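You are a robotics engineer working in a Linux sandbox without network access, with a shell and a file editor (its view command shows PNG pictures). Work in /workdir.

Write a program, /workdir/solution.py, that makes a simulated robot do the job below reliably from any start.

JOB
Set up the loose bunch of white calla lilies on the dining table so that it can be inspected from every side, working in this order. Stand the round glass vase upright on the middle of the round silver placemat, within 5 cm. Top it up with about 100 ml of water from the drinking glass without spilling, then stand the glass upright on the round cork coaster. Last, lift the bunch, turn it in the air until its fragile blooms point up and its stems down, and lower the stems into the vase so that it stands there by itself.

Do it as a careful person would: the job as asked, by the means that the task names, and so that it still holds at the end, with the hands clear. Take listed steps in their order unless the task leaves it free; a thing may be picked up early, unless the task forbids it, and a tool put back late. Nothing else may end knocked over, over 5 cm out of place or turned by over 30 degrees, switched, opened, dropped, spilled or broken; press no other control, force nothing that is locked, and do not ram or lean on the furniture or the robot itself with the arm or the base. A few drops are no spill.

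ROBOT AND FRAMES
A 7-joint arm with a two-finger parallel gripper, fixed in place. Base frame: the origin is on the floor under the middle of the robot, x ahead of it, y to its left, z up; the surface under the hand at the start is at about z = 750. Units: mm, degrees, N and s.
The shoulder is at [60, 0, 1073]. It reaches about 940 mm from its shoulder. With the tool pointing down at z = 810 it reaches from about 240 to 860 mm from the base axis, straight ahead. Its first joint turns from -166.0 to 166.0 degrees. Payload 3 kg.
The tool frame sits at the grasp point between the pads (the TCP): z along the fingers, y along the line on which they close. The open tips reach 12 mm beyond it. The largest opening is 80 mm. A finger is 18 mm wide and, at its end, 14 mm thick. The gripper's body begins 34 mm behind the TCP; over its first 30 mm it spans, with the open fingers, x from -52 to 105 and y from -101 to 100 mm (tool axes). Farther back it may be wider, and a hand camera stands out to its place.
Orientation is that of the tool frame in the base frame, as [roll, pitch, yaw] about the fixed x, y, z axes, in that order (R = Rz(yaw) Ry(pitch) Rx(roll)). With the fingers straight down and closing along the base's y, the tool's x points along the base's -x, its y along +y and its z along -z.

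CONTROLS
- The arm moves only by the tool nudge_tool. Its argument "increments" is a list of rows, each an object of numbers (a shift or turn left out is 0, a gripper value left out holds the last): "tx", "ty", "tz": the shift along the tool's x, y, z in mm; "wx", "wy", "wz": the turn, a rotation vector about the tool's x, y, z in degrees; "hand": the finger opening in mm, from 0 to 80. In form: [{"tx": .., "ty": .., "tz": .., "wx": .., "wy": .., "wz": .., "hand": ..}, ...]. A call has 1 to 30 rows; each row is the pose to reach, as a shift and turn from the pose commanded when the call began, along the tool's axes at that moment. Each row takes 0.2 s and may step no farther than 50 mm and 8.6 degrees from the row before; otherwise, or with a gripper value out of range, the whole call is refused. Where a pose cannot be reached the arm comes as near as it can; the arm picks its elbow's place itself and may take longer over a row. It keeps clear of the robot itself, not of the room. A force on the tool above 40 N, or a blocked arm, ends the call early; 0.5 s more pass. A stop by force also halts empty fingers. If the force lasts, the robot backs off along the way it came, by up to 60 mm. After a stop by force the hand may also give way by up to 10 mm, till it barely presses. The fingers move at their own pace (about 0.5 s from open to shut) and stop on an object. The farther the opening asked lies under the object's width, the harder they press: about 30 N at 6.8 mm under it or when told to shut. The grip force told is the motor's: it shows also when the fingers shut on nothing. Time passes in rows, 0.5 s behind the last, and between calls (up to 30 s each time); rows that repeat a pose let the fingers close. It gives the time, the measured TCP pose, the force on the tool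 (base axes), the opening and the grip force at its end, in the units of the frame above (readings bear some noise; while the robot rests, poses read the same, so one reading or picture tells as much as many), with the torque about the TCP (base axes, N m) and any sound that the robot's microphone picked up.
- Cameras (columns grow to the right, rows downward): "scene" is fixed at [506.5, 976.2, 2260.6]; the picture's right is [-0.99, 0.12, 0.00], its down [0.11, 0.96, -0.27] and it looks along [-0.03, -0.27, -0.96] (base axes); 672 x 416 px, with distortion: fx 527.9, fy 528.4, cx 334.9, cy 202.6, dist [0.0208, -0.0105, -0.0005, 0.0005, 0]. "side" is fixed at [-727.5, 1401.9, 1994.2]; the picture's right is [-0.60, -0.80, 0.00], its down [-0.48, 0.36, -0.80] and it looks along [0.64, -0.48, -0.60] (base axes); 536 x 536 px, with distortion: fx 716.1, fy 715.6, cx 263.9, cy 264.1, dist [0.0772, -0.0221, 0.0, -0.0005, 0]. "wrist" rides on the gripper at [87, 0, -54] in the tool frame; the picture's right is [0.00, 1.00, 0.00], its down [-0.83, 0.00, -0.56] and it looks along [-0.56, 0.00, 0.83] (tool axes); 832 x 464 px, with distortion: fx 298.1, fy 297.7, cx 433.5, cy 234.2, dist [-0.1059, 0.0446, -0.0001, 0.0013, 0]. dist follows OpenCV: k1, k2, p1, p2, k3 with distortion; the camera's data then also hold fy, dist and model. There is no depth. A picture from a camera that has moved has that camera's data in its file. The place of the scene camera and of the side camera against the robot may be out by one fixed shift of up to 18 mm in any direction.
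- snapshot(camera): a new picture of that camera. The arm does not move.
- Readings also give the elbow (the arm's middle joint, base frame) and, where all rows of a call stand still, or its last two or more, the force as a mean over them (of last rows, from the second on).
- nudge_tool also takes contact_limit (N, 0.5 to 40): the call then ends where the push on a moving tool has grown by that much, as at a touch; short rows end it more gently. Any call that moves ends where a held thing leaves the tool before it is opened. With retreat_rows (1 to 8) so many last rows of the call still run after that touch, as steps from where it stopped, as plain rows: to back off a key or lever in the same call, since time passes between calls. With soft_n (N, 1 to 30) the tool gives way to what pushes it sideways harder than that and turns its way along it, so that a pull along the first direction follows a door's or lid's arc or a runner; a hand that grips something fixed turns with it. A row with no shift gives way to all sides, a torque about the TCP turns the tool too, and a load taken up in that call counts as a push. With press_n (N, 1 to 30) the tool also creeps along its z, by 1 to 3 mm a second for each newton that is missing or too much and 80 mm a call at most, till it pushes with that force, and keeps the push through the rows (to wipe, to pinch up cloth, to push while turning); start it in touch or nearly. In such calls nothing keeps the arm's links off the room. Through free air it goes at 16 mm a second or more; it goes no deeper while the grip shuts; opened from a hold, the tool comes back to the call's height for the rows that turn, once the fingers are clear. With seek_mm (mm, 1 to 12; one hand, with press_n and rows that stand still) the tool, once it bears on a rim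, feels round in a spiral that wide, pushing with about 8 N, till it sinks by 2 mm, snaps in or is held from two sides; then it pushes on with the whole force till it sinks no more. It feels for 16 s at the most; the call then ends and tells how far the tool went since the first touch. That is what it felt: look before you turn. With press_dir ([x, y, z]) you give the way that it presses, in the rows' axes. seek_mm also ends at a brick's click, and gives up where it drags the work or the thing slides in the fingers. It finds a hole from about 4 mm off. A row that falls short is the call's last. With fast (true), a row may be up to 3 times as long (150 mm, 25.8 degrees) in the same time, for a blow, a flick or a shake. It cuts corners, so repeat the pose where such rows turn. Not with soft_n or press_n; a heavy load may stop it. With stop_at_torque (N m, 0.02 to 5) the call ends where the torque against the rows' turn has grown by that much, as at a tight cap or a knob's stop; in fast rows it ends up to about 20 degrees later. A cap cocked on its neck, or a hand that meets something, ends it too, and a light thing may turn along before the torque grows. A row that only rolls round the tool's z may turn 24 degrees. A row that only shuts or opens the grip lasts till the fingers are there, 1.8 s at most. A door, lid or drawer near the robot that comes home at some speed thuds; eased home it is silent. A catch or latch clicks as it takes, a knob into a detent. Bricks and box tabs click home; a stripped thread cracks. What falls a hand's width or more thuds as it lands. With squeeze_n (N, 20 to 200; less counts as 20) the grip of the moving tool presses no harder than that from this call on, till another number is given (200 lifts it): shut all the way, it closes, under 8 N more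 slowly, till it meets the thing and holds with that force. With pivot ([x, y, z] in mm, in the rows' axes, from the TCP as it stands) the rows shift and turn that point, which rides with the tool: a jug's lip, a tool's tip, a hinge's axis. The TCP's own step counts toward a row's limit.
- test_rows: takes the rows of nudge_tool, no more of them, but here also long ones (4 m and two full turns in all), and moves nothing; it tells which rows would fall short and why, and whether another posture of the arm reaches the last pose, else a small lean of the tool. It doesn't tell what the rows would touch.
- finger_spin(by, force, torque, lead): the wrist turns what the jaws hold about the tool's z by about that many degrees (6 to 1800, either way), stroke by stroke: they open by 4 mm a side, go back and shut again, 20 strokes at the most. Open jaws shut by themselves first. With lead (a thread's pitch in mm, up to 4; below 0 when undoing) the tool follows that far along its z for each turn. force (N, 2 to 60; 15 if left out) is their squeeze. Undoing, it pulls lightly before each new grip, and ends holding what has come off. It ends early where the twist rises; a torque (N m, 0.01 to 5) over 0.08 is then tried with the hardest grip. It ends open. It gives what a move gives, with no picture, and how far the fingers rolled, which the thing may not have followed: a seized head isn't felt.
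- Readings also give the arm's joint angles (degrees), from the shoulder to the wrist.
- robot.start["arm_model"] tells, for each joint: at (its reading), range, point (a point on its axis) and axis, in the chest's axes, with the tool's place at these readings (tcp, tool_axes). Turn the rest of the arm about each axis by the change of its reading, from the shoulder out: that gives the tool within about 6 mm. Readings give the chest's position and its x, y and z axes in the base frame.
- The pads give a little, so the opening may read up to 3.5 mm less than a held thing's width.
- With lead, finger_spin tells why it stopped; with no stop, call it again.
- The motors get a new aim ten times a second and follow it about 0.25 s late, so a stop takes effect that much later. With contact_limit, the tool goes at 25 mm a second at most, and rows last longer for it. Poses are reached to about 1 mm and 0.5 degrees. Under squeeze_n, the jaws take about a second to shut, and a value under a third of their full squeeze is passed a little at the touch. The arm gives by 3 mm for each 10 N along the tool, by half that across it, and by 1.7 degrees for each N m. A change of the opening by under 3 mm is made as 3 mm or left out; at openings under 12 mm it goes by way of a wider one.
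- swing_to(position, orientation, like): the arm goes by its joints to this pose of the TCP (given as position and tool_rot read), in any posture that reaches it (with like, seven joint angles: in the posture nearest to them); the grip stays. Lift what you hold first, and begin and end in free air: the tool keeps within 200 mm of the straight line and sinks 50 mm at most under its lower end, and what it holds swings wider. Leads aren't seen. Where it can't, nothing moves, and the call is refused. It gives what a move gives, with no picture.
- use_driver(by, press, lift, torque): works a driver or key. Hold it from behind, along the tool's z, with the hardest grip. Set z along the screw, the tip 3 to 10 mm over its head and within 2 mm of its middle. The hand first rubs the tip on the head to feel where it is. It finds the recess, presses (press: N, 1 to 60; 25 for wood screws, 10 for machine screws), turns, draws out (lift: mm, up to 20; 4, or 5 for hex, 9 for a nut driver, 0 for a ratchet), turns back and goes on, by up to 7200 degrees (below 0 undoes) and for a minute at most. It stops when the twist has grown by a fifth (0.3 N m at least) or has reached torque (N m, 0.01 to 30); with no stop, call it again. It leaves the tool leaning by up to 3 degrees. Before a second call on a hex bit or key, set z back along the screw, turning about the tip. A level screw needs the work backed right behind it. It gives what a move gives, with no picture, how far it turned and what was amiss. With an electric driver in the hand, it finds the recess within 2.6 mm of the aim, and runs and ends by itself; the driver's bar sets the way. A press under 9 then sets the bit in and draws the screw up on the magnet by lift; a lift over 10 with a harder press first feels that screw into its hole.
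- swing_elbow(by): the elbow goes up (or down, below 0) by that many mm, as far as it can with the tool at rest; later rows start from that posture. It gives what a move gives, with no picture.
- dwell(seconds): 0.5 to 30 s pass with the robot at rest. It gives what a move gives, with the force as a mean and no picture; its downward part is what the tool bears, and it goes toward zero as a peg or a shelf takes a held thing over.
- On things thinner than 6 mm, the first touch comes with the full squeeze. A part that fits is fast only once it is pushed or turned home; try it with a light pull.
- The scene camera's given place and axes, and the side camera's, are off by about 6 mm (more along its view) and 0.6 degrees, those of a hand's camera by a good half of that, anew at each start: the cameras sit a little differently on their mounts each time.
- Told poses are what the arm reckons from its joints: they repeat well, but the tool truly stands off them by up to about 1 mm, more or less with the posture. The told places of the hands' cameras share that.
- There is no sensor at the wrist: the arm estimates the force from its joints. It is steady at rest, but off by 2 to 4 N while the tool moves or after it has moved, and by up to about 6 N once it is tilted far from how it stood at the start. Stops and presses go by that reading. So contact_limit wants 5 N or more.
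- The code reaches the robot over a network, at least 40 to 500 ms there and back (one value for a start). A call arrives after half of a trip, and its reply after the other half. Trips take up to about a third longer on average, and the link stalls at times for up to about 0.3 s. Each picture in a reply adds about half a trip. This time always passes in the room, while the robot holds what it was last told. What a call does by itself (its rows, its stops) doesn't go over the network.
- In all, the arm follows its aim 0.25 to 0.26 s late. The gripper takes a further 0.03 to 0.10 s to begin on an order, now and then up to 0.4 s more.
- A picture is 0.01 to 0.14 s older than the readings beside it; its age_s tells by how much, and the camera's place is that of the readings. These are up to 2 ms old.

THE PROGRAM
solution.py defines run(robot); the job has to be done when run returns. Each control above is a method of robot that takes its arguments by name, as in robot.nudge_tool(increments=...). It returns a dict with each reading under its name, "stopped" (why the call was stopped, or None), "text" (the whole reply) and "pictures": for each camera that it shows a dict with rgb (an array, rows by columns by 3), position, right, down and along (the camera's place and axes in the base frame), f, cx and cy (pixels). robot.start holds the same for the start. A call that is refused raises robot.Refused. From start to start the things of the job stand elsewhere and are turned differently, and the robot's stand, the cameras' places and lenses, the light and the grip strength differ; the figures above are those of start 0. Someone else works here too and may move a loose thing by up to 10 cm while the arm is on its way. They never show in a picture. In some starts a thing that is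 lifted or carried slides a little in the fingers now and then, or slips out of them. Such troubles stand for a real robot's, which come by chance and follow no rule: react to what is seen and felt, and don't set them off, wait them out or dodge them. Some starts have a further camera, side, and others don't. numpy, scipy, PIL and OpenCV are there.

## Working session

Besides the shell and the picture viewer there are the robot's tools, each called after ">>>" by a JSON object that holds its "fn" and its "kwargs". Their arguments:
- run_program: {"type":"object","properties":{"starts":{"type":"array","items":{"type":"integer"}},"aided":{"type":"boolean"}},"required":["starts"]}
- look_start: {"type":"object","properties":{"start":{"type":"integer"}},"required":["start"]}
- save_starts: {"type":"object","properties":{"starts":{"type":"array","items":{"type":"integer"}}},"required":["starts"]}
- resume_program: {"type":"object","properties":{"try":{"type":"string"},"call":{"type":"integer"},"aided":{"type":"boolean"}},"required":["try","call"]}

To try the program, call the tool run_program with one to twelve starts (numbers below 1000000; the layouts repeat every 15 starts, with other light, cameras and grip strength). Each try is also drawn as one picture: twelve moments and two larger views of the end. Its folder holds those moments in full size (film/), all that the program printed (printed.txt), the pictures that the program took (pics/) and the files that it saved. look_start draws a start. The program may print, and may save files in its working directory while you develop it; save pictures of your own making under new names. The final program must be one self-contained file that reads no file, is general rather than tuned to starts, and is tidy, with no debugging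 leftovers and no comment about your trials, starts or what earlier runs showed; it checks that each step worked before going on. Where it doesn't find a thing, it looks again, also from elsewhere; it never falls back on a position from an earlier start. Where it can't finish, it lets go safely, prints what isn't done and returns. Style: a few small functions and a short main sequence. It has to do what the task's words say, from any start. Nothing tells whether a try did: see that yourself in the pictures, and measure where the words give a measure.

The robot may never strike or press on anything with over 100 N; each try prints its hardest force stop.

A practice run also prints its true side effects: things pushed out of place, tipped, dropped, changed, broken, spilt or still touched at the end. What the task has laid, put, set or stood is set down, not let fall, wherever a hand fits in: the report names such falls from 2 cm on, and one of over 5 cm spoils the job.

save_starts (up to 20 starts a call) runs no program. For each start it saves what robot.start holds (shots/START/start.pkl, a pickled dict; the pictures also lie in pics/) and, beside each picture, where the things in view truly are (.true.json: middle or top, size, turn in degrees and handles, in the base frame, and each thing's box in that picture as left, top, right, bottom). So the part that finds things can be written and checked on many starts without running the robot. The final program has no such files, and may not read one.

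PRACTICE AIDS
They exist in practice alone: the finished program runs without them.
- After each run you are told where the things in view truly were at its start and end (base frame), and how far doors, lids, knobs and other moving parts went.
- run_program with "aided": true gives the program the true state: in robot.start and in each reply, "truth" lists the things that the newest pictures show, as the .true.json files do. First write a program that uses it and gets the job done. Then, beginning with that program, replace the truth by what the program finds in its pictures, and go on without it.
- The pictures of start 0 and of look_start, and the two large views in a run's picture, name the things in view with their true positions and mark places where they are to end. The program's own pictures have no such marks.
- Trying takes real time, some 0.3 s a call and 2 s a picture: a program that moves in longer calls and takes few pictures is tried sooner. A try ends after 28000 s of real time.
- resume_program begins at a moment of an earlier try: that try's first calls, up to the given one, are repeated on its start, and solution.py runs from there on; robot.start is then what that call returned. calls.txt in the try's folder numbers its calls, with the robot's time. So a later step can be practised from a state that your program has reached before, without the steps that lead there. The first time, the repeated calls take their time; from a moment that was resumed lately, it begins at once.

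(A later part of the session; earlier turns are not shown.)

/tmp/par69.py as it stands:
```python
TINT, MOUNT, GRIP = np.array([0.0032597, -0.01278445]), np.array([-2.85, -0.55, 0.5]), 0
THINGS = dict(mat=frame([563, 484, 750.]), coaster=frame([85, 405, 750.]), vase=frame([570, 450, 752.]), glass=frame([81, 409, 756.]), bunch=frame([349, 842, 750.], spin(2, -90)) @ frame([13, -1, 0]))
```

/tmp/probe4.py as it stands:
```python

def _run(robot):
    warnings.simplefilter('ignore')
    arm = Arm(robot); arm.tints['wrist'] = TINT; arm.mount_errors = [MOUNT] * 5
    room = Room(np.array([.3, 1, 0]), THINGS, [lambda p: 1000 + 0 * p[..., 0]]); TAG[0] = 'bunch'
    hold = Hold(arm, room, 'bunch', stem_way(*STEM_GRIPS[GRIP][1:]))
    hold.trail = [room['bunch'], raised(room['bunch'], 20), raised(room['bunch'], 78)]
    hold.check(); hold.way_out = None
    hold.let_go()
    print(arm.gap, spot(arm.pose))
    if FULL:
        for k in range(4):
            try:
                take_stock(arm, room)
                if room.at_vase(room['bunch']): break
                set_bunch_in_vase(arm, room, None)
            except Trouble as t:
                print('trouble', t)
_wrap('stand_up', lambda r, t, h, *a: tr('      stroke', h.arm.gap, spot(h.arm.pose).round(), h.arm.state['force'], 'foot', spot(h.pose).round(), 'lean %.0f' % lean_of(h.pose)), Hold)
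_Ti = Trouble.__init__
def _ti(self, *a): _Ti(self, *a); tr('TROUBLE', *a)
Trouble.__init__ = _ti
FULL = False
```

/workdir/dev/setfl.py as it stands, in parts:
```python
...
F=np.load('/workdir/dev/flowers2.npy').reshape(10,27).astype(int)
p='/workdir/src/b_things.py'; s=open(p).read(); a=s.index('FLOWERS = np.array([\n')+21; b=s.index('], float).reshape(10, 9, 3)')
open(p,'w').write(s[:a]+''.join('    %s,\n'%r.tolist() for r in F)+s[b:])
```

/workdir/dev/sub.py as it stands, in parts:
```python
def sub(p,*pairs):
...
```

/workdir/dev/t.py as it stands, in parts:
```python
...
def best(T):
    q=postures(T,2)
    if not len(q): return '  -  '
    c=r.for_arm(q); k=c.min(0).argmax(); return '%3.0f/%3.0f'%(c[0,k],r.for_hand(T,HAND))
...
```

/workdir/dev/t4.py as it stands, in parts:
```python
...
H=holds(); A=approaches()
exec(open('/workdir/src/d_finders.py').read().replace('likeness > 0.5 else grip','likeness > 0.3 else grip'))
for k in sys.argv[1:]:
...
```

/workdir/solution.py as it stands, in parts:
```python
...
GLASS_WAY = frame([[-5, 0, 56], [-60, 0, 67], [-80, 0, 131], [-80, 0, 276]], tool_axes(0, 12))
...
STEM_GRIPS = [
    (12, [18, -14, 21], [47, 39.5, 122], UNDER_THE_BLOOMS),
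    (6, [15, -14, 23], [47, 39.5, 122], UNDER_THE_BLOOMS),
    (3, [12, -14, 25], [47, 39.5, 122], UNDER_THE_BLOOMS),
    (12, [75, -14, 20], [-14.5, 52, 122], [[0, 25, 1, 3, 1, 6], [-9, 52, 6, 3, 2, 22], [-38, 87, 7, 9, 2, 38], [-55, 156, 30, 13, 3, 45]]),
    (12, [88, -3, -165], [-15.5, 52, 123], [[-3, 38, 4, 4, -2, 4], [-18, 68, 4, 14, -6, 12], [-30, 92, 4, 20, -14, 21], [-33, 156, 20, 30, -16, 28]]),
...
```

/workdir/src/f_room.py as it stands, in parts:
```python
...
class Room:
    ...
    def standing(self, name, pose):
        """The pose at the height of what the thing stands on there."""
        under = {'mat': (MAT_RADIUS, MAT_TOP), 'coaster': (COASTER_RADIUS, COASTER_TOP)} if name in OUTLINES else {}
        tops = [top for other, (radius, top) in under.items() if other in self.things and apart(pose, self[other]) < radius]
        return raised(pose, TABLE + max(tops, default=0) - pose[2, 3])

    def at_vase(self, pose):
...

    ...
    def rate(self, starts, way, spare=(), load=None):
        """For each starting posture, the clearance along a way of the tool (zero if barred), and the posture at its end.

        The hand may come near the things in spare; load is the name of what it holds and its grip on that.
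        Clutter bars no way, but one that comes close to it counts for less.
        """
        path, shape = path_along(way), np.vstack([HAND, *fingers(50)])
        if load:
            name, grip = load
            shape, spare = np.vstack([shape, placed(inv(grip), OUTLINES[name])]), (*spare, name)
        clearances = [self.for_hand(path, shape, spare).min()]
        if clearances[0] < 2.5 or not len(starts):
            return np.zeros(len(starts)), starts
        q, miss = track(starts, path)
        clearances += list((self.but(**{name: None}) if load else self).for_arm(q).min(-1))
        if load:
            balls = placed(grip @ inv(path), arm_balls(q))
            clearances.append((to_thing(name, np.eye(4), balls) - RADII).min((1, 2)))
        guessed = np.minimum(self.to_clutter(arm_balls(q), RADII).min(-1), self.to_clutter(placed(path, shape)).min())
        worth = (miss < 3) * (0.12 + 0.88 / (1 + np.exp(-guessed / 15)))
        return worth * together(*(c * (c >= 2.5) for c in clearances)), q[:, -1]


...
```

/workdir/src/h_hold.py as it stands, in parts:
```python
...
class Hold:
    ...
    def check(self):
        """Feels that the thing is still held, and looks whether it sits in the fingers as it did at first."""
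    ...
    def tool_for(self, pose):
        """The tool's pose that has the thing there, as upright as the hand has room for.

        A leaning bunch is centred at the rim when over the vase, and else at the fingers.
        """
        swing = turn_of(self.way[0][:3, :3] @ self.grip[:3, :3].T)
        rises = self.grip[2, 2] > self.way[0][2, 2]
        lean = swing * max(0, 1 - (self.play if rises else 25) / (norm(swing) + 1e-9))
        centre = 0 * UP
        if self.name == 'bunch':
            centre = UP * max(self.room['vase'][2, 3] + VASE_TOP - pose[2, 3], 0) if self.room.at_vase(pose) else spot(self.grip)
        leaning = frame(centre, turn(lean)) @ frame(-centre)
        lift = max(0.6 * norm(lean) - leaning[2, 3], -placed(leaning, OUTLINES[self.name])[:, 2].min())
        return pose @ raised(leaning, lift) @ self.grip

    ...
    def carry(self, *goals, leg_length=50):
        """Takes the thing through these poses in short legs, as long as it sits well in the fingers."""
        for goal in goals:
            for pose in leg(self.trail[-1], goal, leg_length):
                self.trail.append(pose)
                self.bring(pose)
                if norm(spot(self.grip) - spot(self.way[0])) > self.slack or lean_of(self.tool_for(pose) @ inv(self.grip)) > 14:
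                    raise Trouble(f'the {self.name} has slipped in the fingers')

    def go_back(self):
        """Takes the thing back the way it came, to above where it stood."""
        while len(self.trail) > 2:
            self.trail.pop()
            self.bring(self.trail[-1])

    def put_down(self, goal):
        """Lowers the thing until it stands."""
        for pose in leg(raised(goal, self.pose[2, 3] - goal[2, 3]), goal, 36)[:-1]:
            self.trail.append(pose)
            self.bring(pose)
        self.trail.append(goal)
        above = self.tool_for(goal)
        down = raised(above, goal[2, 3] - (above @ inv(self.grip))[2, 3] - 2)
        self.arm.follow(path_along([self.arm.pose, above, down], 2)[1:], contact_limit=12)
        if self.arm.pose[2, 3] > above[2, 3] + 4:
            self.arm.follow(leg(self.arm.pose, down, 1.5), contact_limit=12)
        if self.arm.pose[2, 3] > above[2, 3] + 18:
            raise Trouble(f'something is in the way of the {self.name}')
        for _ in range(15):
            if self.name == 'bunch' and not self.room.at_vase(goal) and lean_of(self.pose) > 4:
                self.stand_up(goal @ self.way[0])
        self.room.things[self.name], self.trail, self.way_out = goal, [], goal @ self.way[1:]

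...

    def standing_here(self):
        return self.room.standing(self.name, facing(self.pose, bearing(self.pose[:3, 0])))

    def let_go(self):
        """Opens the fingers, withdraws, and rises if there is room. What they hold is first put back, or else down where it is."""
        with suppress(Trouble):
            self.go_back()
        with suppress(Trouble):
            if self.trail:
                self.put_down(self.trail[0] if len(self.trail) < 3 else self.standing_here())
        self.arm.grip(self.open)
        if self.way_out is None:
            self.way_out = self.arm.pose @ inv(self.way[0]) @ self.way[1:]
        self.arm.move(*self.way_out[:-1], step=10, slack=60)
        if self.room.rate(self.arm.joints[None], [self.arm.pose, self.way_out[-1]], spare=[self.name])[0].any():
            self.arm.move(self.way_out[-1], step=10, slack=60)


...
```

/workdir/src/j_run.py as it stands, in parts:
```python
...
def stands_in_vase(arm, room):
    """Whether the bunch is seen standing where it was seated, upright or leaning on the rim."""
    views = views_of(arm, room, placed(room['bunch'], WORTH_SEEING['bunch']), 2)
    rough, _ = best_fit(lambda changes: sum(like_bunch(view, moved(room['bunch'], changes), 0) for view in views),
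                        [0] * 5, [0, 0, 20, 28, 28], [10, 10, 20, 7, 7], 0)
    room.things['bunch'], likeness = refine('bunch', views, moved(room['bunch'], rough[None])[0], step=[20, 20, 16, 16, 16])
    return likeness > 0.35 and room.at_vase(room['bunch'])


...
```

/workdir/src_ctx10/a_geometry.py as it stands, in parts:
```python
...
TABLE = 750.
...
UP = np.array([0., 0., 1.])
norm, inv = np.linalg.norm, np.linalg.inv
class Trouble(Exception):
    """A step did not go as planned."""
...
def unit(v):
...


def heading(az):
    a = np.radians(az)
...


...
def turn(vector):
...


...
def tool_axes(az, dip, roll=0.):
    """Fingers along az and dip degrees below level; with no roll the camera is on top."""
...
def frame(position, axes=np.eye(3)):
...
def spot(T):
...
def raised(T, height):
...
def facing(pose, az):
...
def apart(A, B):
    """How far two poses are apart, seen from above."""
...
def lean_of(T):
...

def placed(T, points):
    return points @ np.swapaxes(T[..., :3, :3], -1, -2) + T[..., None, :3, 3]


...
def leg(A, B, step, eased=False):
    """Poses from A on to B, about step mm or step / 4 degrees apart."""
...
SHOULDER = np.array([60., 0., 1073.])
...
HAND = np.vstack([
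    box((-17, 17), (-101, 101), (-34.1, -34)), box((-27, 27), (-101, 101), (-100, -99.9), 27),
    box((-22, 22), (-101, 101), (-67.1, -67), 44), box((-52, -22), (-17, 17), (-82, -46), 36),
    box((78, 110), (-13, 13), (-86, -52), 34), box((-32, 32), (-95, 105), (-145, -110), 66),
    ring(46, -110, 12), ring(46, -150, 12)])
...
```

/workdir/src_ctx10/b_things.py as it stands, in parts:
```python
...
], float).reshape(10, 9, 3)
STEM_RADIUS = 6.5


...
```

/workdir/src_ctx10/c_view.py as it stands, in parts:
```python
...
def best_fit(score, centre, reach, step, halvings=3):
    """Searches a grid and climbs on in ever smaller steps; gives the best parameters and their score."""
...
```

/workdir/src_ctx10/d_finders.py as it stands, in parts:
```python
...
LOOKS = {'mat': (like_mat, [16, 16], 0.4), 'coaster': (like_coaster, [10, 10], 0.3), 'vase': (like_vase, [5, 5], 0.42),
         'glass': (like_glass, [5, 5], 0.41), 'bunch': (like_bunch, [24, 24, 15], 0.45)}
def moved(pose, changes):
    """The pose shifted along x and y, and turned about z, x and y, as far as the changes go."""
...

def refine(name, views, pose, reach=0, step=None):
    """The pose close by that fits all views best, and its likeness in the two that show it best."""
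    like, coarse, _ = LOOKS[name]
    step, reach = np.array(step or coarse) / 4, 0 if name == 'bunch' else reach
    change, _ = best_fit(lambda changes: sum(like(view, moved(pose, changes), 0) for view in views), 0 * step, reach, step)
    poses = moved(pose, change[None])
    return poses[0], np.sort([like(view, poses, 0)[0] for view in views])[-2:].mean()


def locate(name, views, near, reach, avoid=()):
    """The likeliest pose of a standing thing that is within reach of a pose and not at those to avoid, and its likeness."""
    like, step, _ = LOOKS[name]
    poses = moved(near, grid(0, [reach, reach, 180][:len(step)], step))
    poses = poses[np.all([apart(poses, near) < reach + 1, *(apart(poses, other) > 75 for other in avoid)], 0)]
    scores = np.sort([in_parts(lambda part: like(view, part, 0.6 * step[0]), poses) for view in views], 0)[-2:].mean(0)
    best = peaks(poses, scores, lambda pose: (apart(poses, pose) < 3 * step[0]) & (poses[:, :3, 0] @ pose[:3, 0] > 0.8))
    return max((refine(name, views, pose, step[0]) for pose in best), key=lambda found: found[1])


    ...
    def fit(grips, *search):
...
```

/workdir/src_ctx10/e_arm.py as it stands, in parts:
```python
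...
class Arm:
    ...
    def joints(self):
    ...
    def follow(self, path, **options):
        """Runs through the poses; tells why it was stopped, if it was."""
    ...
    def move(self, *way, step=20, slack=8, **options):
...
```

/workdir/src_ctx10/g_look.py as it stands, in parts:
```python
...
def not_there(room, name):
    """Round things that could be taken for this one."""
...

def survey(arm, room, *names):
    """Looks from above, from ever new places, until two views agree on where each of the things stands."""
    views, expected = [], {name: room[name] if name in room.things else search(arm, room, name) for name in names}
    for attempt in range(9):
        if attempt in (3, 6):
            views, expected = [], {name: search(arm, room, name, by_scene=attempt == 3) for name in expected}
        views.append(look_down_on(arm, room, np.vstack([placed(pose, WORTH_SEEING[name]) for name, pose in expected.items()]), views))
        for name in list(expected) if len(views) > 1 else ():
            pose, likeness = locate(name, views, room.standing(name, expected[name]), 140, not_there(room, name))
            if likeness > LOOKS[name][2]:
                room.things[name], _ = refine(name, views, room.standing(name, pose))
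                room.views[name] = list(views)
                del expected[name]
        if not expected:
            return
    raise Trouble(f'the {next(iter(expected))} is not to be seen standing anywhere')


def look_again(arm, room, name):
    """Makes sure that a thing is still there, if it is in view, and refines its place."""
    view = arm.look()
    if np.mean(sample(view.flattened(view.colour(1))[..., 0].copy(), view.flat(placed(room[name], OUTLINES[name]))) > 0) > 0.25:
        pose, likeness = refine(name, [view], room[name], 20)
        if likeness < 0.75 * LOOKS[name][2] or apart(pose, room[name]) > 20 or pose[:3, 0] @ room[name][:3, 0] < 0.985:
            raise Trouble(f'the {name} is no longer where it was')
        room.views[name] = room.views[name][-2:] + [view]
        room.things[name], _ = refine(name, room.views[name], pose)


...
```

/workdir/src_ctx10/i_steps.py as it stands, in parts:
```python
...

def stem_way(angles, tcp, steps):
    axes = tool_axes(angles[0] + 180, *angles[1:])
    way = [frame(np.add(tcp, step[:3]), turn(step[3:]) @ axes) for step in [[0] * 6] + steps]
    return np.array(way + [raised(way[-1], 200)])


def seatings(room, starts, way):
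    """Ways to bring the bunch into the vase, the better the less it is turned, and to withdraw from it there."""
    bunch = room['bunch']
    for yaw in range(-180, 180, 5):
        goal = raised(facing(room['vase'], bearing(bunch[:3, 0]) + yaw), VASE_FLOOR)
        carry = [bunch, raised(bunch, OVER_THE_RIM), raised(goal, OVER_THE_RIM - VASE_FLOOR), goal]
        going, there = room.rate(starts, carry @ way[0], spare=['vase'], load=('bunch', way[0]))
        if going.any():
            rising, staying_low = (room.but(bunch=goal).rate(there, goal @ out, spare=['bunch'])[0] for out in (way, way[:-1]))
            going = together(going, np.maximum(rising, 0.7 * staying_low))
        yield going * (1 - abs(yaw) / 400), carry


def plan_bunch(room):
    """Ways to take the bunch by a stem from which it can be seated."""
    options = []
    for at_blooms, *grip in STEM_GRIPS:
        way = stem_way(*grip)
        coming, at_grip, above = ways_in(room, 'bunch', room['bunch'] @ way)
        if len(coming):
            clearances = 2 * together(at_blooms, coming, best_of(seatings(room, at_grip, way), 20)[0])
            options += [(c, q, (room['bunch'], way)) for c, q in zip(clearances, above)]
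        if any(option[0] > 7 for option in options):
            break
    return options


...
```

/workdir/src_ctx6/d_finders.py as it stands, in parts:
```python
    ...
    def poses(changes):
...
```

>>> {"fn": "resume_program", "kwargs": {"try": "055_start69", "call": 220, "aided": true}}

```text
start 69: the program ran to its end; ended at 437 s after 18 calls; force stops 0; side effects: none; picture: runs/056_start69/film.png
truly, at the start (base frame, mm): glass vase middle [260.0, 500.0, 805.0], turned -90.0 degrees; round placemat middle [566.0, 484.0, 751.0], turned -90.0 degrees; drinking glass middle [259.0, 362.0, 805.0], turned -43.0 degrees; cork coaster middle [84.0, 404.0, 753.0], turned -136.0 degrees; calla lily bunch middle [349.0, 842.0, 903.0], turned -90.0 degrees; glass vase top [260.0, 500.0, 757.0], turned -90.0 degrees
truly, at the end (base frame, mm): glass vase middle [572.0, 450.0, 806.0], turned -116.0 degrees; round placemat middle [566.0, 484.0, 751.0], turned -90.0 degrees; drinking glass middle [83.0, 407.0, 811.0], turned -45.0 degrees; cork coaster middle [84.0, 404.0, 753.0], turned -136.0 degrees; calla lily bunch middle [340.0, 822.0, 863.0], turned -89.0 degrees; glass vase top [572.0, 450.0, 759.0], turned -116.0 degrees
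truly, parts that move: laptop lid turns from 0 (shut) to 105 (open) degrees: 101.5 at the start, 101.5 to 101.6 on the way, 101.6 at the end; dial turns from 0 (shut) to 355 (open) degrees: 0 at the start, 0 to 0 on the way, 0 at the end; escape key slides from 0 (shut) to 2 (open) mm: -0 at the start, -0 to -0 on the way, -0 at the end; grave key slides from 0 (shut) to 2 (open) mm: -0 at the start, -0 to -0 on the way, -0 at the end; dim key slides from 0 (shut) to 2 (open) mm: -0 at the start, -0 to -0 on the way, -0 at the end; 1 key slides from 0 (shut) to 2 (open) mm: -0 at the start, -0 to -0 on the way, -0 at the end; tab key slides from 0 (shut) to 2 (open) mm: -0 at the start, -0 to -0 on the way, -0 at the end; bright key slides from 0 (shut) to 2 (open) mm: -0 at the start, -0 to -0 on the way, -0 at the end
25.7 [ 389.6  572.2 1155.9]
water [] slip {'bunch': '13mm 53°'} pics 4
```

```bash
cd /workdir; cat runs/056_start69/trace.txt; tail -20 runs/056_start69/calls.txt
```

```text
   held bunch t 398 call 1 pic 1 [ 45.2  43.7 134.3] swing [ -7. -56.  -6.] tilt 55.0 low 77 N 20.8 | true 54 -136.0 err [ 1. -1.  0.]
   held bunch t 401 call 3 pic 2 [ 45.2  43.7 134.3] swing [ -7. -56.  -6.] tilt 51.7 low 53 N 20.9 | true 50 -151.0 err [-0. -1. -0.]
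   held bunch t 403 call 5 pic 3 [ 45.2  43.7 134.3] swing [ -7. -56.  -6.] tilt 51.3 low 60 N 20.4 | true 50 -144.0 err [ 0. -0.  0.]
STOP bunch 409.3 stopped in row 22: the force on the tool changed by as much as was asked; the commanded po [392. 784. 905.] [0.6, 0.0, 0.9]
   held bunch t 419 call 11 pic 4 [ 45.2  43.7 134.3] swing [ -5.7 -52.2  -3. ] tilt 50.1 low 26 N 20.5 | true 48 -171.0 err [ 1. -3. -1.]
      stroke 11.7 [386. 786. 906.] [-0.7, 6.7, 10.8] foot [397. 715. 776.] lean 50
TROUBLE the hand fell short
219 395.5 s snapshot
220 398.5 s nudge_tool
221 398.9 s snapshot
222 401.0 s nudge_tool
223 401.6 s snapshot
224 403.1 s nudge_tool
225 403.6 s snapshot
226 409.3 s nudge_tool
227 410.7 s nudge_tool
228 412.6 s nudge_tool
229 414.9 s nudge_tool
230 419.1 s nudge_tool
231 419.6 s snapshot
232 421.4 s nudge_tool
233 423.1 s nudge_tool
234 424.8 s nudge_tool
235 426.8 s nudge_tool
236 429.1 s nudge_tool
237 432.0 s nudge_tool
238 436.9 s nudge_tool
```

```bash
cd /workdir; export OMP_NUM_THREADS=1 OPENBLAS_NUM_THREADS=1; cat > /tmp/e.py <<'E'
exec(open('/workdir/dev/sub.py').read())
sub('b_things.py',("STEM_RADIUS = 6.5\n",'''STEM_RADIUS, FOOT_RADIUS = 6.5, 23.
# It can also lie on its foot and two blooms: toward one of these sides, at that lean.
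LYING = turn([lean * heading(side + 90) for side, lean in ((-162, 49), (-120, 47), (-81, 52), (-32, 40), (38, 61), (80, 64), (131, 56))])
'''))
sub('d_finders.py',
('''def refine(name, views, pose, reach=0, step=None):
    """The pose close by that fits all views best, and its likeness in the two that show it best."""
    like, coarse, _ = LOOKS[name]
    step, reach = np.array(step or coarse) / 4, 0 if name == 'bunch' else reach
''','''def refine(name, views, pose, reach=0):
    """The pose close by that fits all views best, and its likeness in the two that show it best."""
    like, coarse, _ = LOOKS[name]
    step, reach = np.array(coarse + [16, 16] * int(lean_of(pose) > 0)) / 4, 0 if name == 'bunch' else reach
'''),
("The likeliest pose of a standing thing that","The likeliest pose of a thing that"),
("(poses[:, :3, 0] @ pose[:3, 0] > 0.8)","(twist_between(poses, pose) < 37)"))
sub('a_geometry.py',("def placed(T",'''def twist_between(A, B):
    """By how many degrees two poses are turned against each other."""
    return np.degrees(np.arccos(np.clip(((A[..., :3, :3] * B[..., :3, :3]).sum((-1, -2)) - 1) / 2, -1, 1)))


def placed(T'''))
sub('f_room.py',
("max(tops, default=0) - pose[2, 3])","max(tops, default=0) + FOOT_RADIUS * norm(pose[2, :2]) - pose[2, 3])"),
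("        if clearances[0] < 2.5 or not len(starts):","        if clearances[0] < 2.5 or placed(path, HAND)[..., 2].min() < TABLE + 2 or not len(starts):"))
sub('g_look.py',
("def survey(arm",'''def likeliest(room, name, views, near):
    """The likeliest pose of a thing near this one, and its likeness. A bunch that does not clearly stand may be lying."""
    fits = [locate(name, views, room.standing(name, facing(near, 0)), 140, not_there(room, name))]
    if name == 'bunch' and fits[0][1] < 0.6:
        fits += [locate(name, views, room.standing(name, frame(spot(near), axes)), 240) for axes in LYING]
    return max(fits, key=lambda fit: fit[1])


def survey(arm'''),
("locate(name, views, room.standing(name, expected[name]), 140, not_there(room, name))","likeliest(room, name, views, expected[name])"),
("where each of the things stands.","where each of the things is."),
("is not to be seen standing anywhere","is not to be seen anywhere"),
("pose[:3, 0] @ room[name][:3, 0] < 0.985","twist_between(pose, room[name]) > 10"))
sub('h_hold.py',
("lean_of(self.tool_for(pose) @ inv(self.grip)) > 14","lean_of(inv(pose) @ self.tool_for(pose) @ inv(self.grip)) > 14"),
("        while len(self.trail) > 2:","        while self.trail and apart(self.trail[-1], self.trail[0]) > 1:"),
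(("        for _ in range(15):\n","    def standing_here"),'''        self.room.things[self.name], self.trail = goal, []
        if self.name == 'bunch' and lean_of(goal) < 1 and not self.room.at_vase(goal):
            self.stand_up(goal @ self.way[0])
        self.way_out = goal @ self.way[1:]

    def stand_up(self, home):
        """Rights a leaning thing in strokes that end with the tool at home: presses its foot on the table and draws its top over it."""
        while lean_of(self.pose) > 4:
            tool, pose = self.arm.pose, self.pose
            axis = unit(np.cross(pose[:3, 2], UP))
            lever = spot(tool) - spot(pose) - FOOT_RADIUS * np.cross(pose[:3, 2], axis)
            stroke = turn(min(lean_of(pose), 12) * axis) @ lever - lever
            start = frame((spot(home) - stroke - spot(tool)) * [1, 1, 0]) @ tool
            self.arm.move(raised(tool, 12), raised(start, 12), step=8)
            self.arm.follow(leg(self.arm.pose, start, 2), contact_limit=12)
            self.arm.follow(leg(self.arm.pose, frame(spot(start) + stroke, home[:3, :3]), 2), press_n=PRESS, press_dir=(-tool[2, :3]).tolist())
            self.check()
            if lean_of(self.pose) > lean_of(pose) - 1:
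                raise Trouble(f'the {self.name} does not come upright')

    def put_back(self):
        """Puts the thing down where it was taken; a bunch that has swung out comes closer to the shoulder if there is room."""
        goal, here = self.trail[0], self.arm.pose
        if self.name == 'bunch' and twist_between(self.grip, self.way[0]) > 10:
            shift = (SHOULDER - spot(goal)) * [1, 1, 0] * max(0, 1 - 800 / apart(goal, frame(SHOULDER)))
            for closer in frame([shift, shift / 2]):
                if self.room.rate(self.arm.joints[None], [here, closer @ here, *(closer @ goal @ self.way[:-1])], spare=[self.name])[0].any():
                    goal = closer @ goal
                    break
        self.put_down(goal)

'''),
("                self.put_down(self.trail[0] if len(self.trail) < 3 else self.standing_here())","                self.put_back() if apart(self.trail[-1], self.trail[0]) <= 1 else self.put_down(self.standing_here())"))
sub('i_steps.py',
(("def stem_way","def seatings"),'''def stem_way(bunch, angles, tcp, steps):
    axes = tool_axes(angles[0] + 180, *angles[1:])
    way = [frame(np.add(tcp, step[:3]), turn(step[3:]) @ axes) for step in [[0] * 6] + steps]
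    return np.array(way + [frame(200 * bunch[2, :3]) @ way[-1]])


'''),("way = stem_way(*grip)","way = stem_way(room['bunch'], *grip)"))
sub('j_run.py',(", step=[20, 20, 16, 16, 16])",")"),
("    rough, _ = best_fit(","    rough, _ = best_fit("))
E
python3 /tmp/e.py; sed -i 's/stem_way(\*STEM/stem_way(room["bunch"], *STEM/; s/^FULL = False/FULL = True; PRESS = 20/' /tmp/probe4.py; grep -n "refine(" src/*.py
```

```text
src/d_finders.py:91:def refine(name, views, pose, reach=0):
src/d_finders.py:107:    return max((refine(name, views, pose, step[0]) for pose in best), key=lambda found: found[1])
src/g_look.py:80:                room.things[name], _ = refine(name, views, room.standing(name, pose))
src/g_look.py:92:        pose, likeness = refine(name, [view], room[name], 20)
src/g_look.py:96:        room.things[name], _ = refine(name, room.views[name], pose)
src/j_run.py:21:    room.things['bunch'], likeness = refine('bunch', views, moved(room['bunch'], rough[None])[0])
```

```bash
cd /workdir; sed -i 's/int(lean_of(pose) > 0)/int(lean_of(pose) > 1)/' src/d_finders.py; sh build.sh src/z_log.py /tmp/probe4.py /tmp/par69.py; python3 -c "import ast;ast.parse(open('solution.py').read())"; export OMP_NUM_THREADS=1 OPENBLAS_NUM_THREADS=1; python3 - <<'E'
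exec(open('/workdir/dev/data.py').read())
B=frame([0,0,750.])
for g in STEM_GRIPS: print(placed(B@stem_way(B,*g[1:]),HAND)[...,2].min(1).round()-750)
print(placed(B@GLASS_WAY,HAND)[...,2].min(1).round()-750)
E
```

```text
[ 21.  20.  29.  55. 106. 306.]
[ 19.  17.  28.  54. 104. 304.]
[ 16.  15.  26.  52. 102. 302.]
[ 23.  32.  39.  53.  85. 285.]
[  9.  19.  31.  43.  75. 275.]
[ 10.  21.  31.  44.  68. 268.]
[  3.  16.  29.  37.  74. 274.]
[  4.  17.  21.  27.  57. 257.]
[ 15.  26.  90. 235.]
```

>>> {"fn": "resume_program", "kwargs": {"try": "055_start69", "call": 220, "aided": true}}

```text
start 69: the program ran to its end; ended at 759 s after 112 calls; force stops 0; side effects: none; picture: runs/057_start69/film.png
truly, at the start (base frame, mm): glass vase middle [260.0, 500.0, 805.0], turned -90.0 degrees; round placemat middle [566.0, 484.0, 751.0], turned -90.0 degrees; drinking glass middle [259.0, 362.0, 805.0], turned -43.0 degrees; cork coaster middle [84.0, 404.0, 753.0], turned -136.0 degrees; calla lily bunch middle [349.0, 842.0, 903.0], turned -90.0 degrees; glass vase top [260.0, 500.0, 757.0], turned -90.0 degrees
truly, at the end (base frame, mm): glass vase middle [572.0, 450.0, 806.0], turned -116.0 degrees; round placemat middle [566.0, 484.0, 751.0], turned -90.0 degrees; drinking glass middle [83.0, 407.0, 811.0], turned -45.0 degrees; cork coaster middle [84.0, 404.0, 753.0], turned -136.0 degrees; calla lily bunch middle [288.0, 801.0, 862.0], turned -167.0 degrees; glass vase top [572.0, 450.0, 759.0], turned -116.0 degrees
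truly, parts that move: laptop lid turns from 0 (shut) to 105 (open) degrees: 101.6 at the start, 101.6 to 101.6 on the way, 101.6 at the end; escape key slides from 0 (shut) to 2 (open) mm: -0 at the start, -0 to -0 on the way, -0 at the end; dim key slides from 0 (shut) to 2 (open) mm: -0 at the start, -0 to -0 on the way, -0 at the end; bright key slides from 0 (shut) to 2 (open) mm: -0 at the start, -0 to -0 on the way, -0 at the end; grave key slides from 0 (shut) to 2 (open) mm: -0 at the start, -0 to -0 on the way, -0 at the end; mute key slides from 0 (shut) to 2 (open) mm: -0 at the start, -0 to -0 on the way, -0 at the end; 1 key slides from 0 (shut) to 2 (open) mm: -0 at the start, -0 to -0 on the way, -0 at the end; 2 key slides from 0 (shut) to 2 (open) mm: -0 at the start, -0 to -0 on the way, -0 at the end
25.7 [ 366.7  499.2 1156.8]
trouble the bunch is not in the fingers
trouble the bunch is no longer where it was
trouble the bunch is no longer where it was
trouble there is no clear way
water [] slip {'bunch': '0mm 7°'} pics 36
```

```bash
cd /workdir; grep -v "^   locate" runs/057_start69/trace.txt | cut -c1-190; grep "^   locate bunch" runs/057_start69/trace.txt | head -40
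```

```text
   held bunch t 398 call 1 pic 1 [ 45.2  43.7 134.3] swing [ -7. -56.  -6.] tilt 55.0 low 77 N 20.8 | true 54 -136.0 err [ 1. -1.  0.]
   held bunch t 402 call 3 pic 2 [ 45.2  43.7 134.3] swing [ -7. -56.  -6.] tilt 51.6 low 85 N 20.9 | true 50 -119.0 err [ 0. -1.  1.]
   held bunch t 405 call 5 pic 3 [ 45.2  43.7 134.3] swing [ -7. -56.  -6.] tilt 51.6 low 59 N 20.8 | true 50 -145.0 err [ 0. -1.  1.]
STOP bunch 411.1 stopped in row 22: the force on the tool changed by as much as was asked; the commanded po [367. 710. 905.] [1.4, -0.4, 1.4]
   held bunch t 421 call 11 pic 4 [ 45.2  43.7 134.3] swing [ -4.1 -45.2  -1.2] tilt 42.5 low 21 N 21.1 | true 40 -149.0 err [ 1. -4. -2.]
TROUBLE the hand fell short
survey t 447.9 pic 6 ma -2,-1 co -1,2 va -1,-0 gl -2,2 cpu 1
survey t 455.5 pic 8 bu 55,-91 9° cpu 77
  best_of 0.0 cpu 1
  best_of 0.0 cpu 1
  best_of 0.0 cpu 1
travel t 491.9 best 8.5 az -91 grip [ 47.  40. 123.] [ 38.  34.  31.  52.   4.  93. -39.]
   refine bunch [364. 656. 767.] 1.05
  again pic 9 bu 55,-92 10°
   refine bunch [364. 657. 767.] 1.01
  again pic 10 bu 53,-91 10°
   refine bunch [365. 658. 767.] 0.87
  again pic 11 bu 55,-92 9°
   refine bunch [363. 656. 767.] 1.10
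  again pic 12 bu 54,-90 9°
   refine bunch [365. 661. 767.] 1.34
  again pic 13 bu 53,-90 9°
   held bunch t 522 call 46 pic 14 [ 47.   40.5 123. ] swing [-1.  0.  1.] tilt 47.1 low 17 N 21.4 | true 49 -173.0 err [-3.  4. -1.]
  best_of 8.1 cpu 1
   held bunch t 525 call 48 pic 15 [ 47.   40.5 123. ] swing [2.  3.9 5. ] tilt 52.3 low 43 N 21.1 | true 55 -163.0 err [-3.  4. -1.]
TROUBLE the bunch is not in the fingers
swing off [-6. -0.  6.  0. -0. -0. -0.]
survey t 550.0 pic 17 ma -4,3 co 0,1 va -2,-0 gl -2,1 cpu 1
   refine bunch [278. 831. 750.] 0.09
   refine bunch [295. 816. 750.] 0.08
   refine bunch [257. 820. 750.] 0.05
   refine bunch [275. 793. 750.] 0.10
survey t 644.8 pic 26 bu 102,-112 74° cpu 295
travel t 679.4 best 8.0 az -132 grip [ 47.  40. 122.] [  39.   33.   64.   78.  -62.   68. -186.]
   refine bunch [388. 688. 773.] 0.61
TROUBLE the bunch is no longer where it was
survey t 694.2 pic 29 ma -4,1 co -1,1 va -1,-0 gl -2,2 cpu 1
survey t 702.1 pic 31 bu 111,15 -3° cpu 80
travel t 736.7 best 6.7 az -92 grip [-18.  49. 123.] [ 22.  11.  56. 127.   1.   2. -96.]
   refine bunch [272. 949. 773.] 0.53
TROUBLE the bunch is no longer where it was
survey t 750.1 pic 34 ma -4,0 co 1,1 va -1,0 gl -2,2 cpu 1
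survey t 758.7 pic 36 bu 102,-44 -63° cpu 89
TROUBLE there is no clear way
   locate bunch 2 [302. 789. 750.] 0.19
   locate bunch 2 [366. 657. 767.] 0.80
   locate bunch 2 [377. 673. 767.] 0.49
   locate bunch 2 [381. 670. 768.] 0.50
   locate bunch 2 [367. 724. 765.] 0.42
   locate bunch 2 [377. 648. 770.] 0.49
   locate bunch 2 [374. 659. 771.] 0.42
   locate bunch 2 [365. 654. 769.] 0.80
   locate bunch 2 [700. 610. 750.] -0.13
   locate bunch 2 [410. 883. 767.] 0.38
   locate bunch 2 [397. 726. 767.] 0.25
   locate bunch 2 [380. 859. 768.] 0.19
   locate bunch 2 [358. 867. 765.] 0.33
   locate bunch 2 [425. 924. 770.] 0.30
   locate bunch 2 [362. 831. 771.] 0.34
   locate bunch 2 [365. 906. 769.] 0.26
   locate bunch 3 [335. 826. 750.] -0.21
   locate bunch 3 [341. 909. 767.] 0.43
   locate bunch 3 [412. 907. 767.] 0.42
   locate bunch 3 [400. 731. 768.] 0.23
   locate bunch 3 [362. 880. 765.] 0.43
   locate bunch 3 [358. 829. 770.] 0.41
   locate bunch 3 [356. 828. 771.] 0.39
   locate bunch 3 [359. 916. 769.] 0.27
   locate bunch 1 [275. 793. 750.] 0.10
   locate bunch 3 [263. 823. 750.] 0.25
   locate bunch 2 [291. 760. 750.] -0.16
   locate bunch 2 [374. 684. 767.] 0.54
   locate bunch 2 [382. 696. 767.] 0.48
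   locate bunch 2 [366. 672. 768.] 0.54
   locate bunch 2 [379. 700. 765.] 0.49
   locate bunch 2 [374. 717. 770.] 0.53
   locate bunch 2 [305. 658. 771.] 0.41
   locate bunch 2 [341. 697. 769.] 0.44
   locate bunch 2 [406. 787. 750.] -0.02
   locate bunch 2 [307. 831. 767.] 0.44
   locate bunch 2 [309. 833. 767.] 0.44
   locate bunch 2 [317. 859. 768.] 0.43
   locate bunch 2 [386. 811. 765.] 0.53
   locate bunch 2 [397. 807. 770.] 0.48
```

View /workdir/runs/057_start69/film.png

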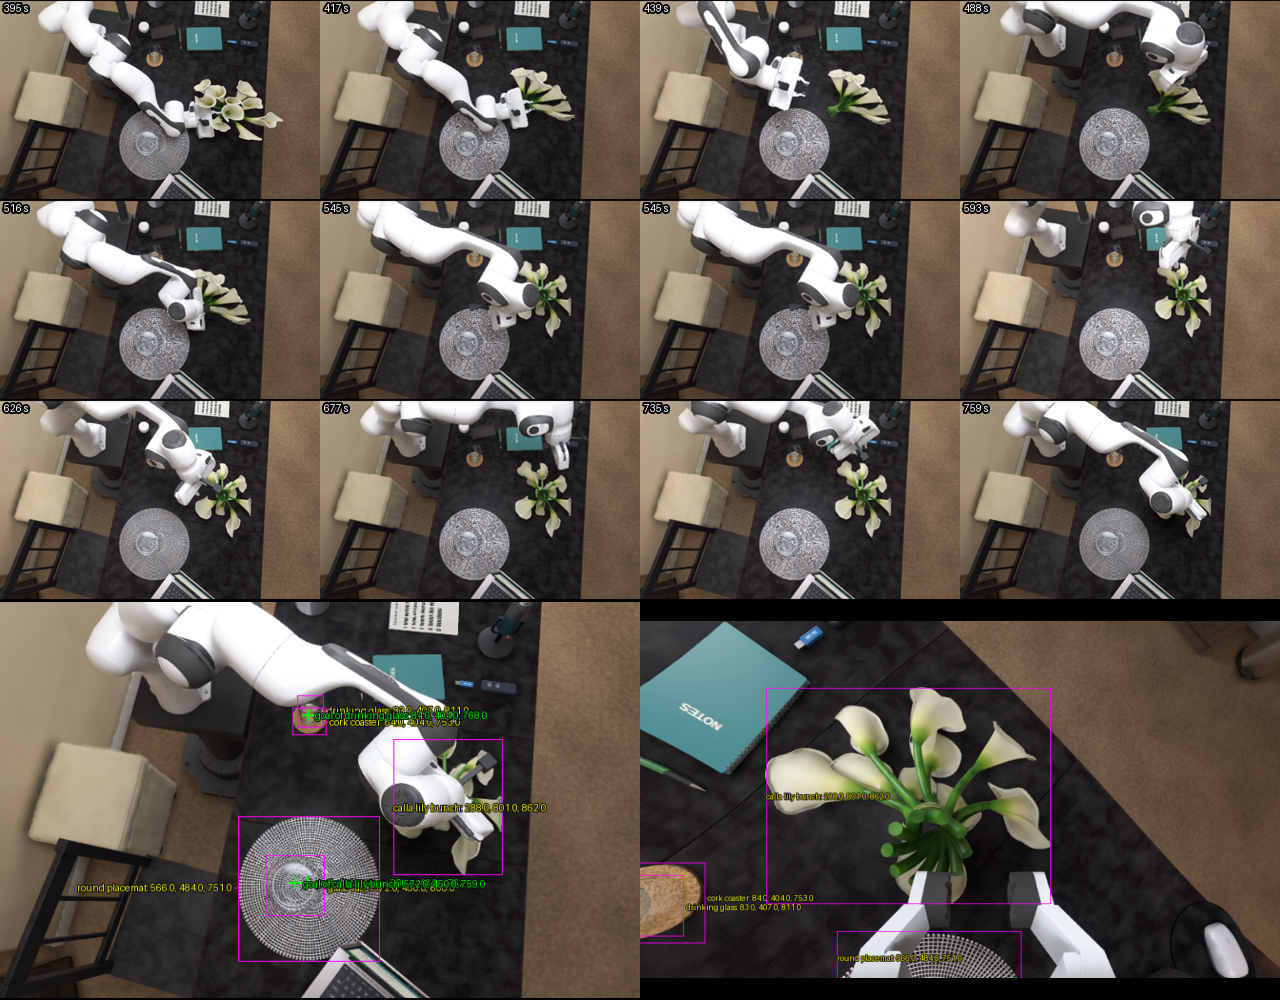

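```bash
cd /workdir; export OMP_NUM_THREADS=1 OPENBLAS_NUM_THREADS=1; grep -h "locate bunch [23]" runs/05[45]*/trace.txt | grep -v "^$" | awk '{print $NF}' | sort | tr '\n' ' ' | cut -c1-900; cat > /tmp/e.py <<'E'
exec(open('/workdir/dev/sub.py').read())
sub('d_finders.py',
("def refine(name, views, pose, reach=0):","def refine(name, views, pose, reach=0, step=None):"),
("np.array(coarse + [16, 16] * int(lean_of(pose) > 1)) / 4","np.array(step or coarse) / 4"))
sub('j_run.py',("moved(room['bunch'], rough[None])[0])","moved(room['bunch'], rough[None])[0], step=[20, 20, 16, 16, 16])"))
sub('g_look.py',(("    fits = [locate(","def survey(arm"),'''    standing = locate(name, views, room.standing(name, facing(near, 0)), 140, not_there(room, name))
    if name != 'bunch' or standing[1] > 0.6:
        return standing
    lying = max((locate(name, views, room.standing(name, frame(spot(near), axes)), 240) for axes in LYING), key=lambda fit: fit[1])
    return lying if lying[1] > 0.6 else standing


'''))
sub('h_hold.py',
("self.arm.move(raised(tool, 12), raised(start, 12), step=8)","self.arm.move(raised(tool, 16), raised(start, 12), step=8, slack=25)"),
("press_n=PRESS","press_n=24"),
("        lean = swing * max(0, 1 - (self.play if rises else 25) / (norm(swing) + 1e-9))","        lean = swing * max(0, 0.88 - (self.play if rises else 25) / (norm(swing) + 1e-9))"))
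E
python3 /tmp/e.py; sh build.sh src/z_log.py /tmp/probe4.py /tmp/par69.py; python3 -c "import ast;ast.parse(open('solution.py').read())"
```

```text
0.07 0.08 0.08 0.11 0.11 0.11 0.12 0.13 0.14 0.14 0.15 0.16 0.17 0.18 0.18 0.19 0.19 0.22 0.23 0.24 0.24 0.24 0.24 0.24 0.25 0.26 0.26 0.27 0.27 0.27 0.27 0.27 0.28 0.28 0.30 0.30 0.30 0.31 0.31 0.32 0.33 0.33 0.33 0.34 0.34 0.34 0.34 0.34 0.35 0.35 0.36 0.36 0.37 0.37 0.37 0.38 0.38 0.38 0.39 0.39 0.39 0.39 0.39 0.40 0.40 0.40 0.41 0.42 0.44 0.44 0.44 0.44 0.44 0.45 0.45 0.47 0.47 0.48 0.48 0.48 0.50 0.51 0.54 0.54 0.55 0.55 0.56 0.57 0.57 0.59 0.59 0.60 0.61 0.61 0.61 0.62 0.62 0.62 0.62 0.62 0.63 0.63 0.64 0.64 0.65 0.65 0.66 0.66 0.66 0.66 0.66 0.67 0.67 0.67 0.67 0.68 0.68 0.68 0.68 0.68 0.68 0.69 0.69 0.69 0.69 0.70 0.71 0.71 0.71 0.71 0.71 0.71 0.72 0.72 0.73 0.73 0.73 0.73 0.73 0.73 0.73 0.73 0.73 0.73 0.74 0.74 0.74 0.75 0.75 0.75 0.76 0.76 0.76 0.78 0.78 0.78 
```

>>> {"fn": "resume_program", "kwargs": {"try": "055_start69", "call": 220, "aided": true}}

```text
start 69: the program ran to its end; ended at 998 s after 198 calls; force stops 0; side effects: none; picture: runs/058_start69/film.png
truly, at the start (base frame, mm): glass vase middle [260.0, 500.0, 805.0], turned -90.0 degrees; round placemat middle [566.0, 484.0, 751.0], turned -90.0 degrees; drinking glass middle [259.0, 362.0, 805.0], turned -43.0 degrees; cork coaster middle [84.0, 404.0, 753.0], turned -136.0 degrees; calla lily bunch middle [349.0, 842.0, 903.0], turned -90.0 degrees; glass vase top [260.0, 500.0, 757.0], turned -90.0 degrees
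truly, at the end (base frame, mm): glass vase middle [572.0, 450.0, 806.0], turned -116.0 degrees; round placemat middle [566.0, 484.0, 751.0], turned -90.0 degrees; drinking glass middle [83.0, 407.0, 811.0], turned -45.0 degrees; cork coaster middle [84.0, 404.0, 753.0], turned -136.0 degrees; calla lily bunch middle [301.0, 852.0, 862.0], turned 171.0 degrees; glass vase top [572.0, 450.0, 759.0], turned -116.0 degrees; water jug middle [-320.0, 370.0, 855.0], turned 110.0 degrees; dial middle [-90.0, 310.0, 798.0], turned to 0.0 degrees (shut 0.0, open 355.0); kitchen timer middle [-90.0, 310.0, 767.0], turned 180.0 degrees; mobile phone middle [-100.0, 425.0, 754.0], turned -159.0 degrees; headphones middle [-510.0, 350.0, 787.0], turned -80.0 degrees; pen middle [-70.0, 535.0, 755.0], turned 12.0 degrees
truly, parts that move: laptop lid turns from 0 (shut) to 105 (open) degrees: 101.6 at the start, 101.6 to 101.6 on the way, 101.6 at the end; escape key slides from 0 (shut) to 2 (open) mm: -0 at the start, -0 to -0 on the way, -0 at the end; dim key slides from 0 (shut) to 2 (open) mm: -0 at the start, -0 to -0 on the way, -0 at the end; bright key slides from 0 (shut) to 2 (open) mm: -0 at the start, -0 to -0 on the way, -0 at the end; grave key slides from 0 (shut) to 2 (open) mm: -0 at the start, -0 to -0 on the way, -0 at the end; mute key slides from 0 (shut) to 2 (open) mm: -0 at the start, -0 to -0 on the way, -0 at the end; 1 key slides from 0 (shut) to 2 (open) mm: -0 at the start, -0 to -0 on the way, -0 at the end; 2 key slides from 0 (shut) to 2 (open) mm: -0 at the start, -0 to -0 on the way, -0 at the end
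26.1 [ 365.4  499.5 1142.2]
trouble the bunch has slipped in the fingers
trouble the bunch is not to be seen anywhere
trouble the bunch is not to be seen anywhere
trouble the bunch is not to be seen anywhere
water [] slip {'bunch': '3mm 58°'} pics 74
```

```bash
cd /workdir; grep -v "^   locate\|^   refine" runs/058_start69/trace.txt | cut -c1-190
```

```text
   held bunch t 398 call 1 pic 1 [ 45.2  43.7 134.3] swing [ -7. -56.  -6.] tilt 55.0 low 77 N 20.8 | true 54 -136.0 err [ 1. -1.  0.]
   held bunch t 402 call 3 pic 2 [ 45.2  43.7 134.3] swing [ -7. -56.  -6.] tilt 45.0 low 79 N 20.9 | true 44 -105.0 err [ 0. -2.  1.]
   held bunch t 405 call 5 pic 3 [ 45.2  43.7 134.3] swing [ -7. -56.  -6.] tilt 45.0 low 54 N 20.4 | true 44 -131.0 err [ 1. -2.  1.]
STOP bunch 411.1 stopped in row 22: the force on the tool changed by as much as was asked; the commanded po [366. 712. 909.] [1.8, 0.2, 1.6]
   held bunch t 422 call 11 pic 4 [ 45.2  43.7 134.3] swing [ -2.9 -37.5   6.5] tilt 34.5 low 14 N 21.1 | true 34 -129.0 err [-3. -4. -3.]
   held bunch t 433 call 16 pic 5 [ 40.3  39.6 126. ] swing [-13.1 -44.8   3.2] tilt 45.3 low 26 N 21.2 | true 42 -147.0 err [ 2. -4. -0.]
TROUBLE the bunch does not come upright
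survey t 458.5 pic 7 ma 2,-2 co 5,2 va 3,-1 gl 2,2 cpu 1
survey t 468.6 pic 9 bu 37,-102 11° cpu 10
  best_of 0.0 cpu 1
travel t 488.9 best 8.5 az -96 grip [ 47.  40. 123.] [ 46.  30.  18.  56.  12.  91. -34.]
  again pic 10 bu 37,-102 11°
  again pic 11 bu 39,-101 12°
  again pic 12 bu 39,-101 12°
  again pic 13 bu 39,-101 12°
  again pic 14 bu 39,-101 12°
   held bunch t 511 call 50 pic 15 [ 47.   40.5 123. ] swing [ 1. -3.  2.] tilt 46.3 low 15 N 21.0 | true 48 -170.0 err [-3.  5. -3.]
  best_of 8.2 cpu 1
   held bunch t 514 call 52 pic 16 [ 47.   40.5 123. ] swing [ 2.1 -4.   5. ] tilt 49.5 low 38 N 20.4 | true 53 -155.0 err [-3.  6. -1.]
   held bunch t 518 call 54 pic 17 [ 46.7  41.  125.9] swing [43.1 33.9 19.5] tilt 94.5 low 168 N 20.8 | true 97 -115.0 err [-1. -1. -4.]
TROUBLE the bunch has slipped in the fingers
   held bunch t 522 call 56 pic 18 [ 46.7  41.  125.9] swing [43.1 33.9 19.5] tilt 85.2 low 213 N 21.3 | true 87 -40.0 err [-1. -1. -4.]
   held bunch t 524 call 58 pic 19 [ 46.7  41.  125.9] swing [43.1 33.9 19.5] tilt 85.2 low 184 N 20.8 | true 87 -69.0 err [-1.  0. -4.]
   held bunch t 528 call 60 pic 20 [ 46.7  41.  125.9] swing [43.6 34.5 18.2] tilt 85.8 low 154 N 21.3 | true 88 -100.0 err [-0. -1. -4.]
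STOP bunch 530.6 stopped in row 4: the force on the tool changed by as much as was asked; the commanded pos [342. 741. 959.] [0.0, -0.4, 0.2]
TROUBLE stopped in row 4: the force on the tool changed by as much as was asked; the commanded pose now lies on the row's line, as far along as the tool got
survey t 545.4 pic 22 ma -4,2 co -1,2 va -1,0 gl -3,2 cpu 1
swing off [-2.  1.  7. -1. -6.  1.  1.]
swing off [-3.  0.  6. -1. -5.  0.  1.]
swing off [-19.  -0.  20.  -0.  -1.   0.   1.]
swing off [ 6.  0. -7. -0.  1.  0. -1.]
swing off [-7.  0.  6.  0.  0. -0. -1.]
TROUBLE the bunch is not to be seen anywhere
survey t 688.0 pic 40 ma -4,1 co -0,2 va -1,-1 gl -2,1 cpu 1
swing off [-3.  0.  7. -2. -6.  2.  1.]
swing off [ -3.  -1.  11.  -1. -10.   1.   2.]
swing off [  6.  -8. -19.  14.  11.  -2.   9.]
swing off [-3.  1.  6. -0. -3.  0.  1.]
swing off [ 10.   0. -10.  -0.   0.   0.  -0.]
TROUBLE the bunch is not to be seen anywhere
swing off [-6.  0.  6. -0.  0.  0.  0.]
survey t 866.9 pic 58 ma -4,0 co -0,1 va -2,0 gl -3,1 cpu 1
swing off [-8.  0.  9.  0. -0.  0.  0.]
TROUBLE the bunch is not to be seen anywhere
```

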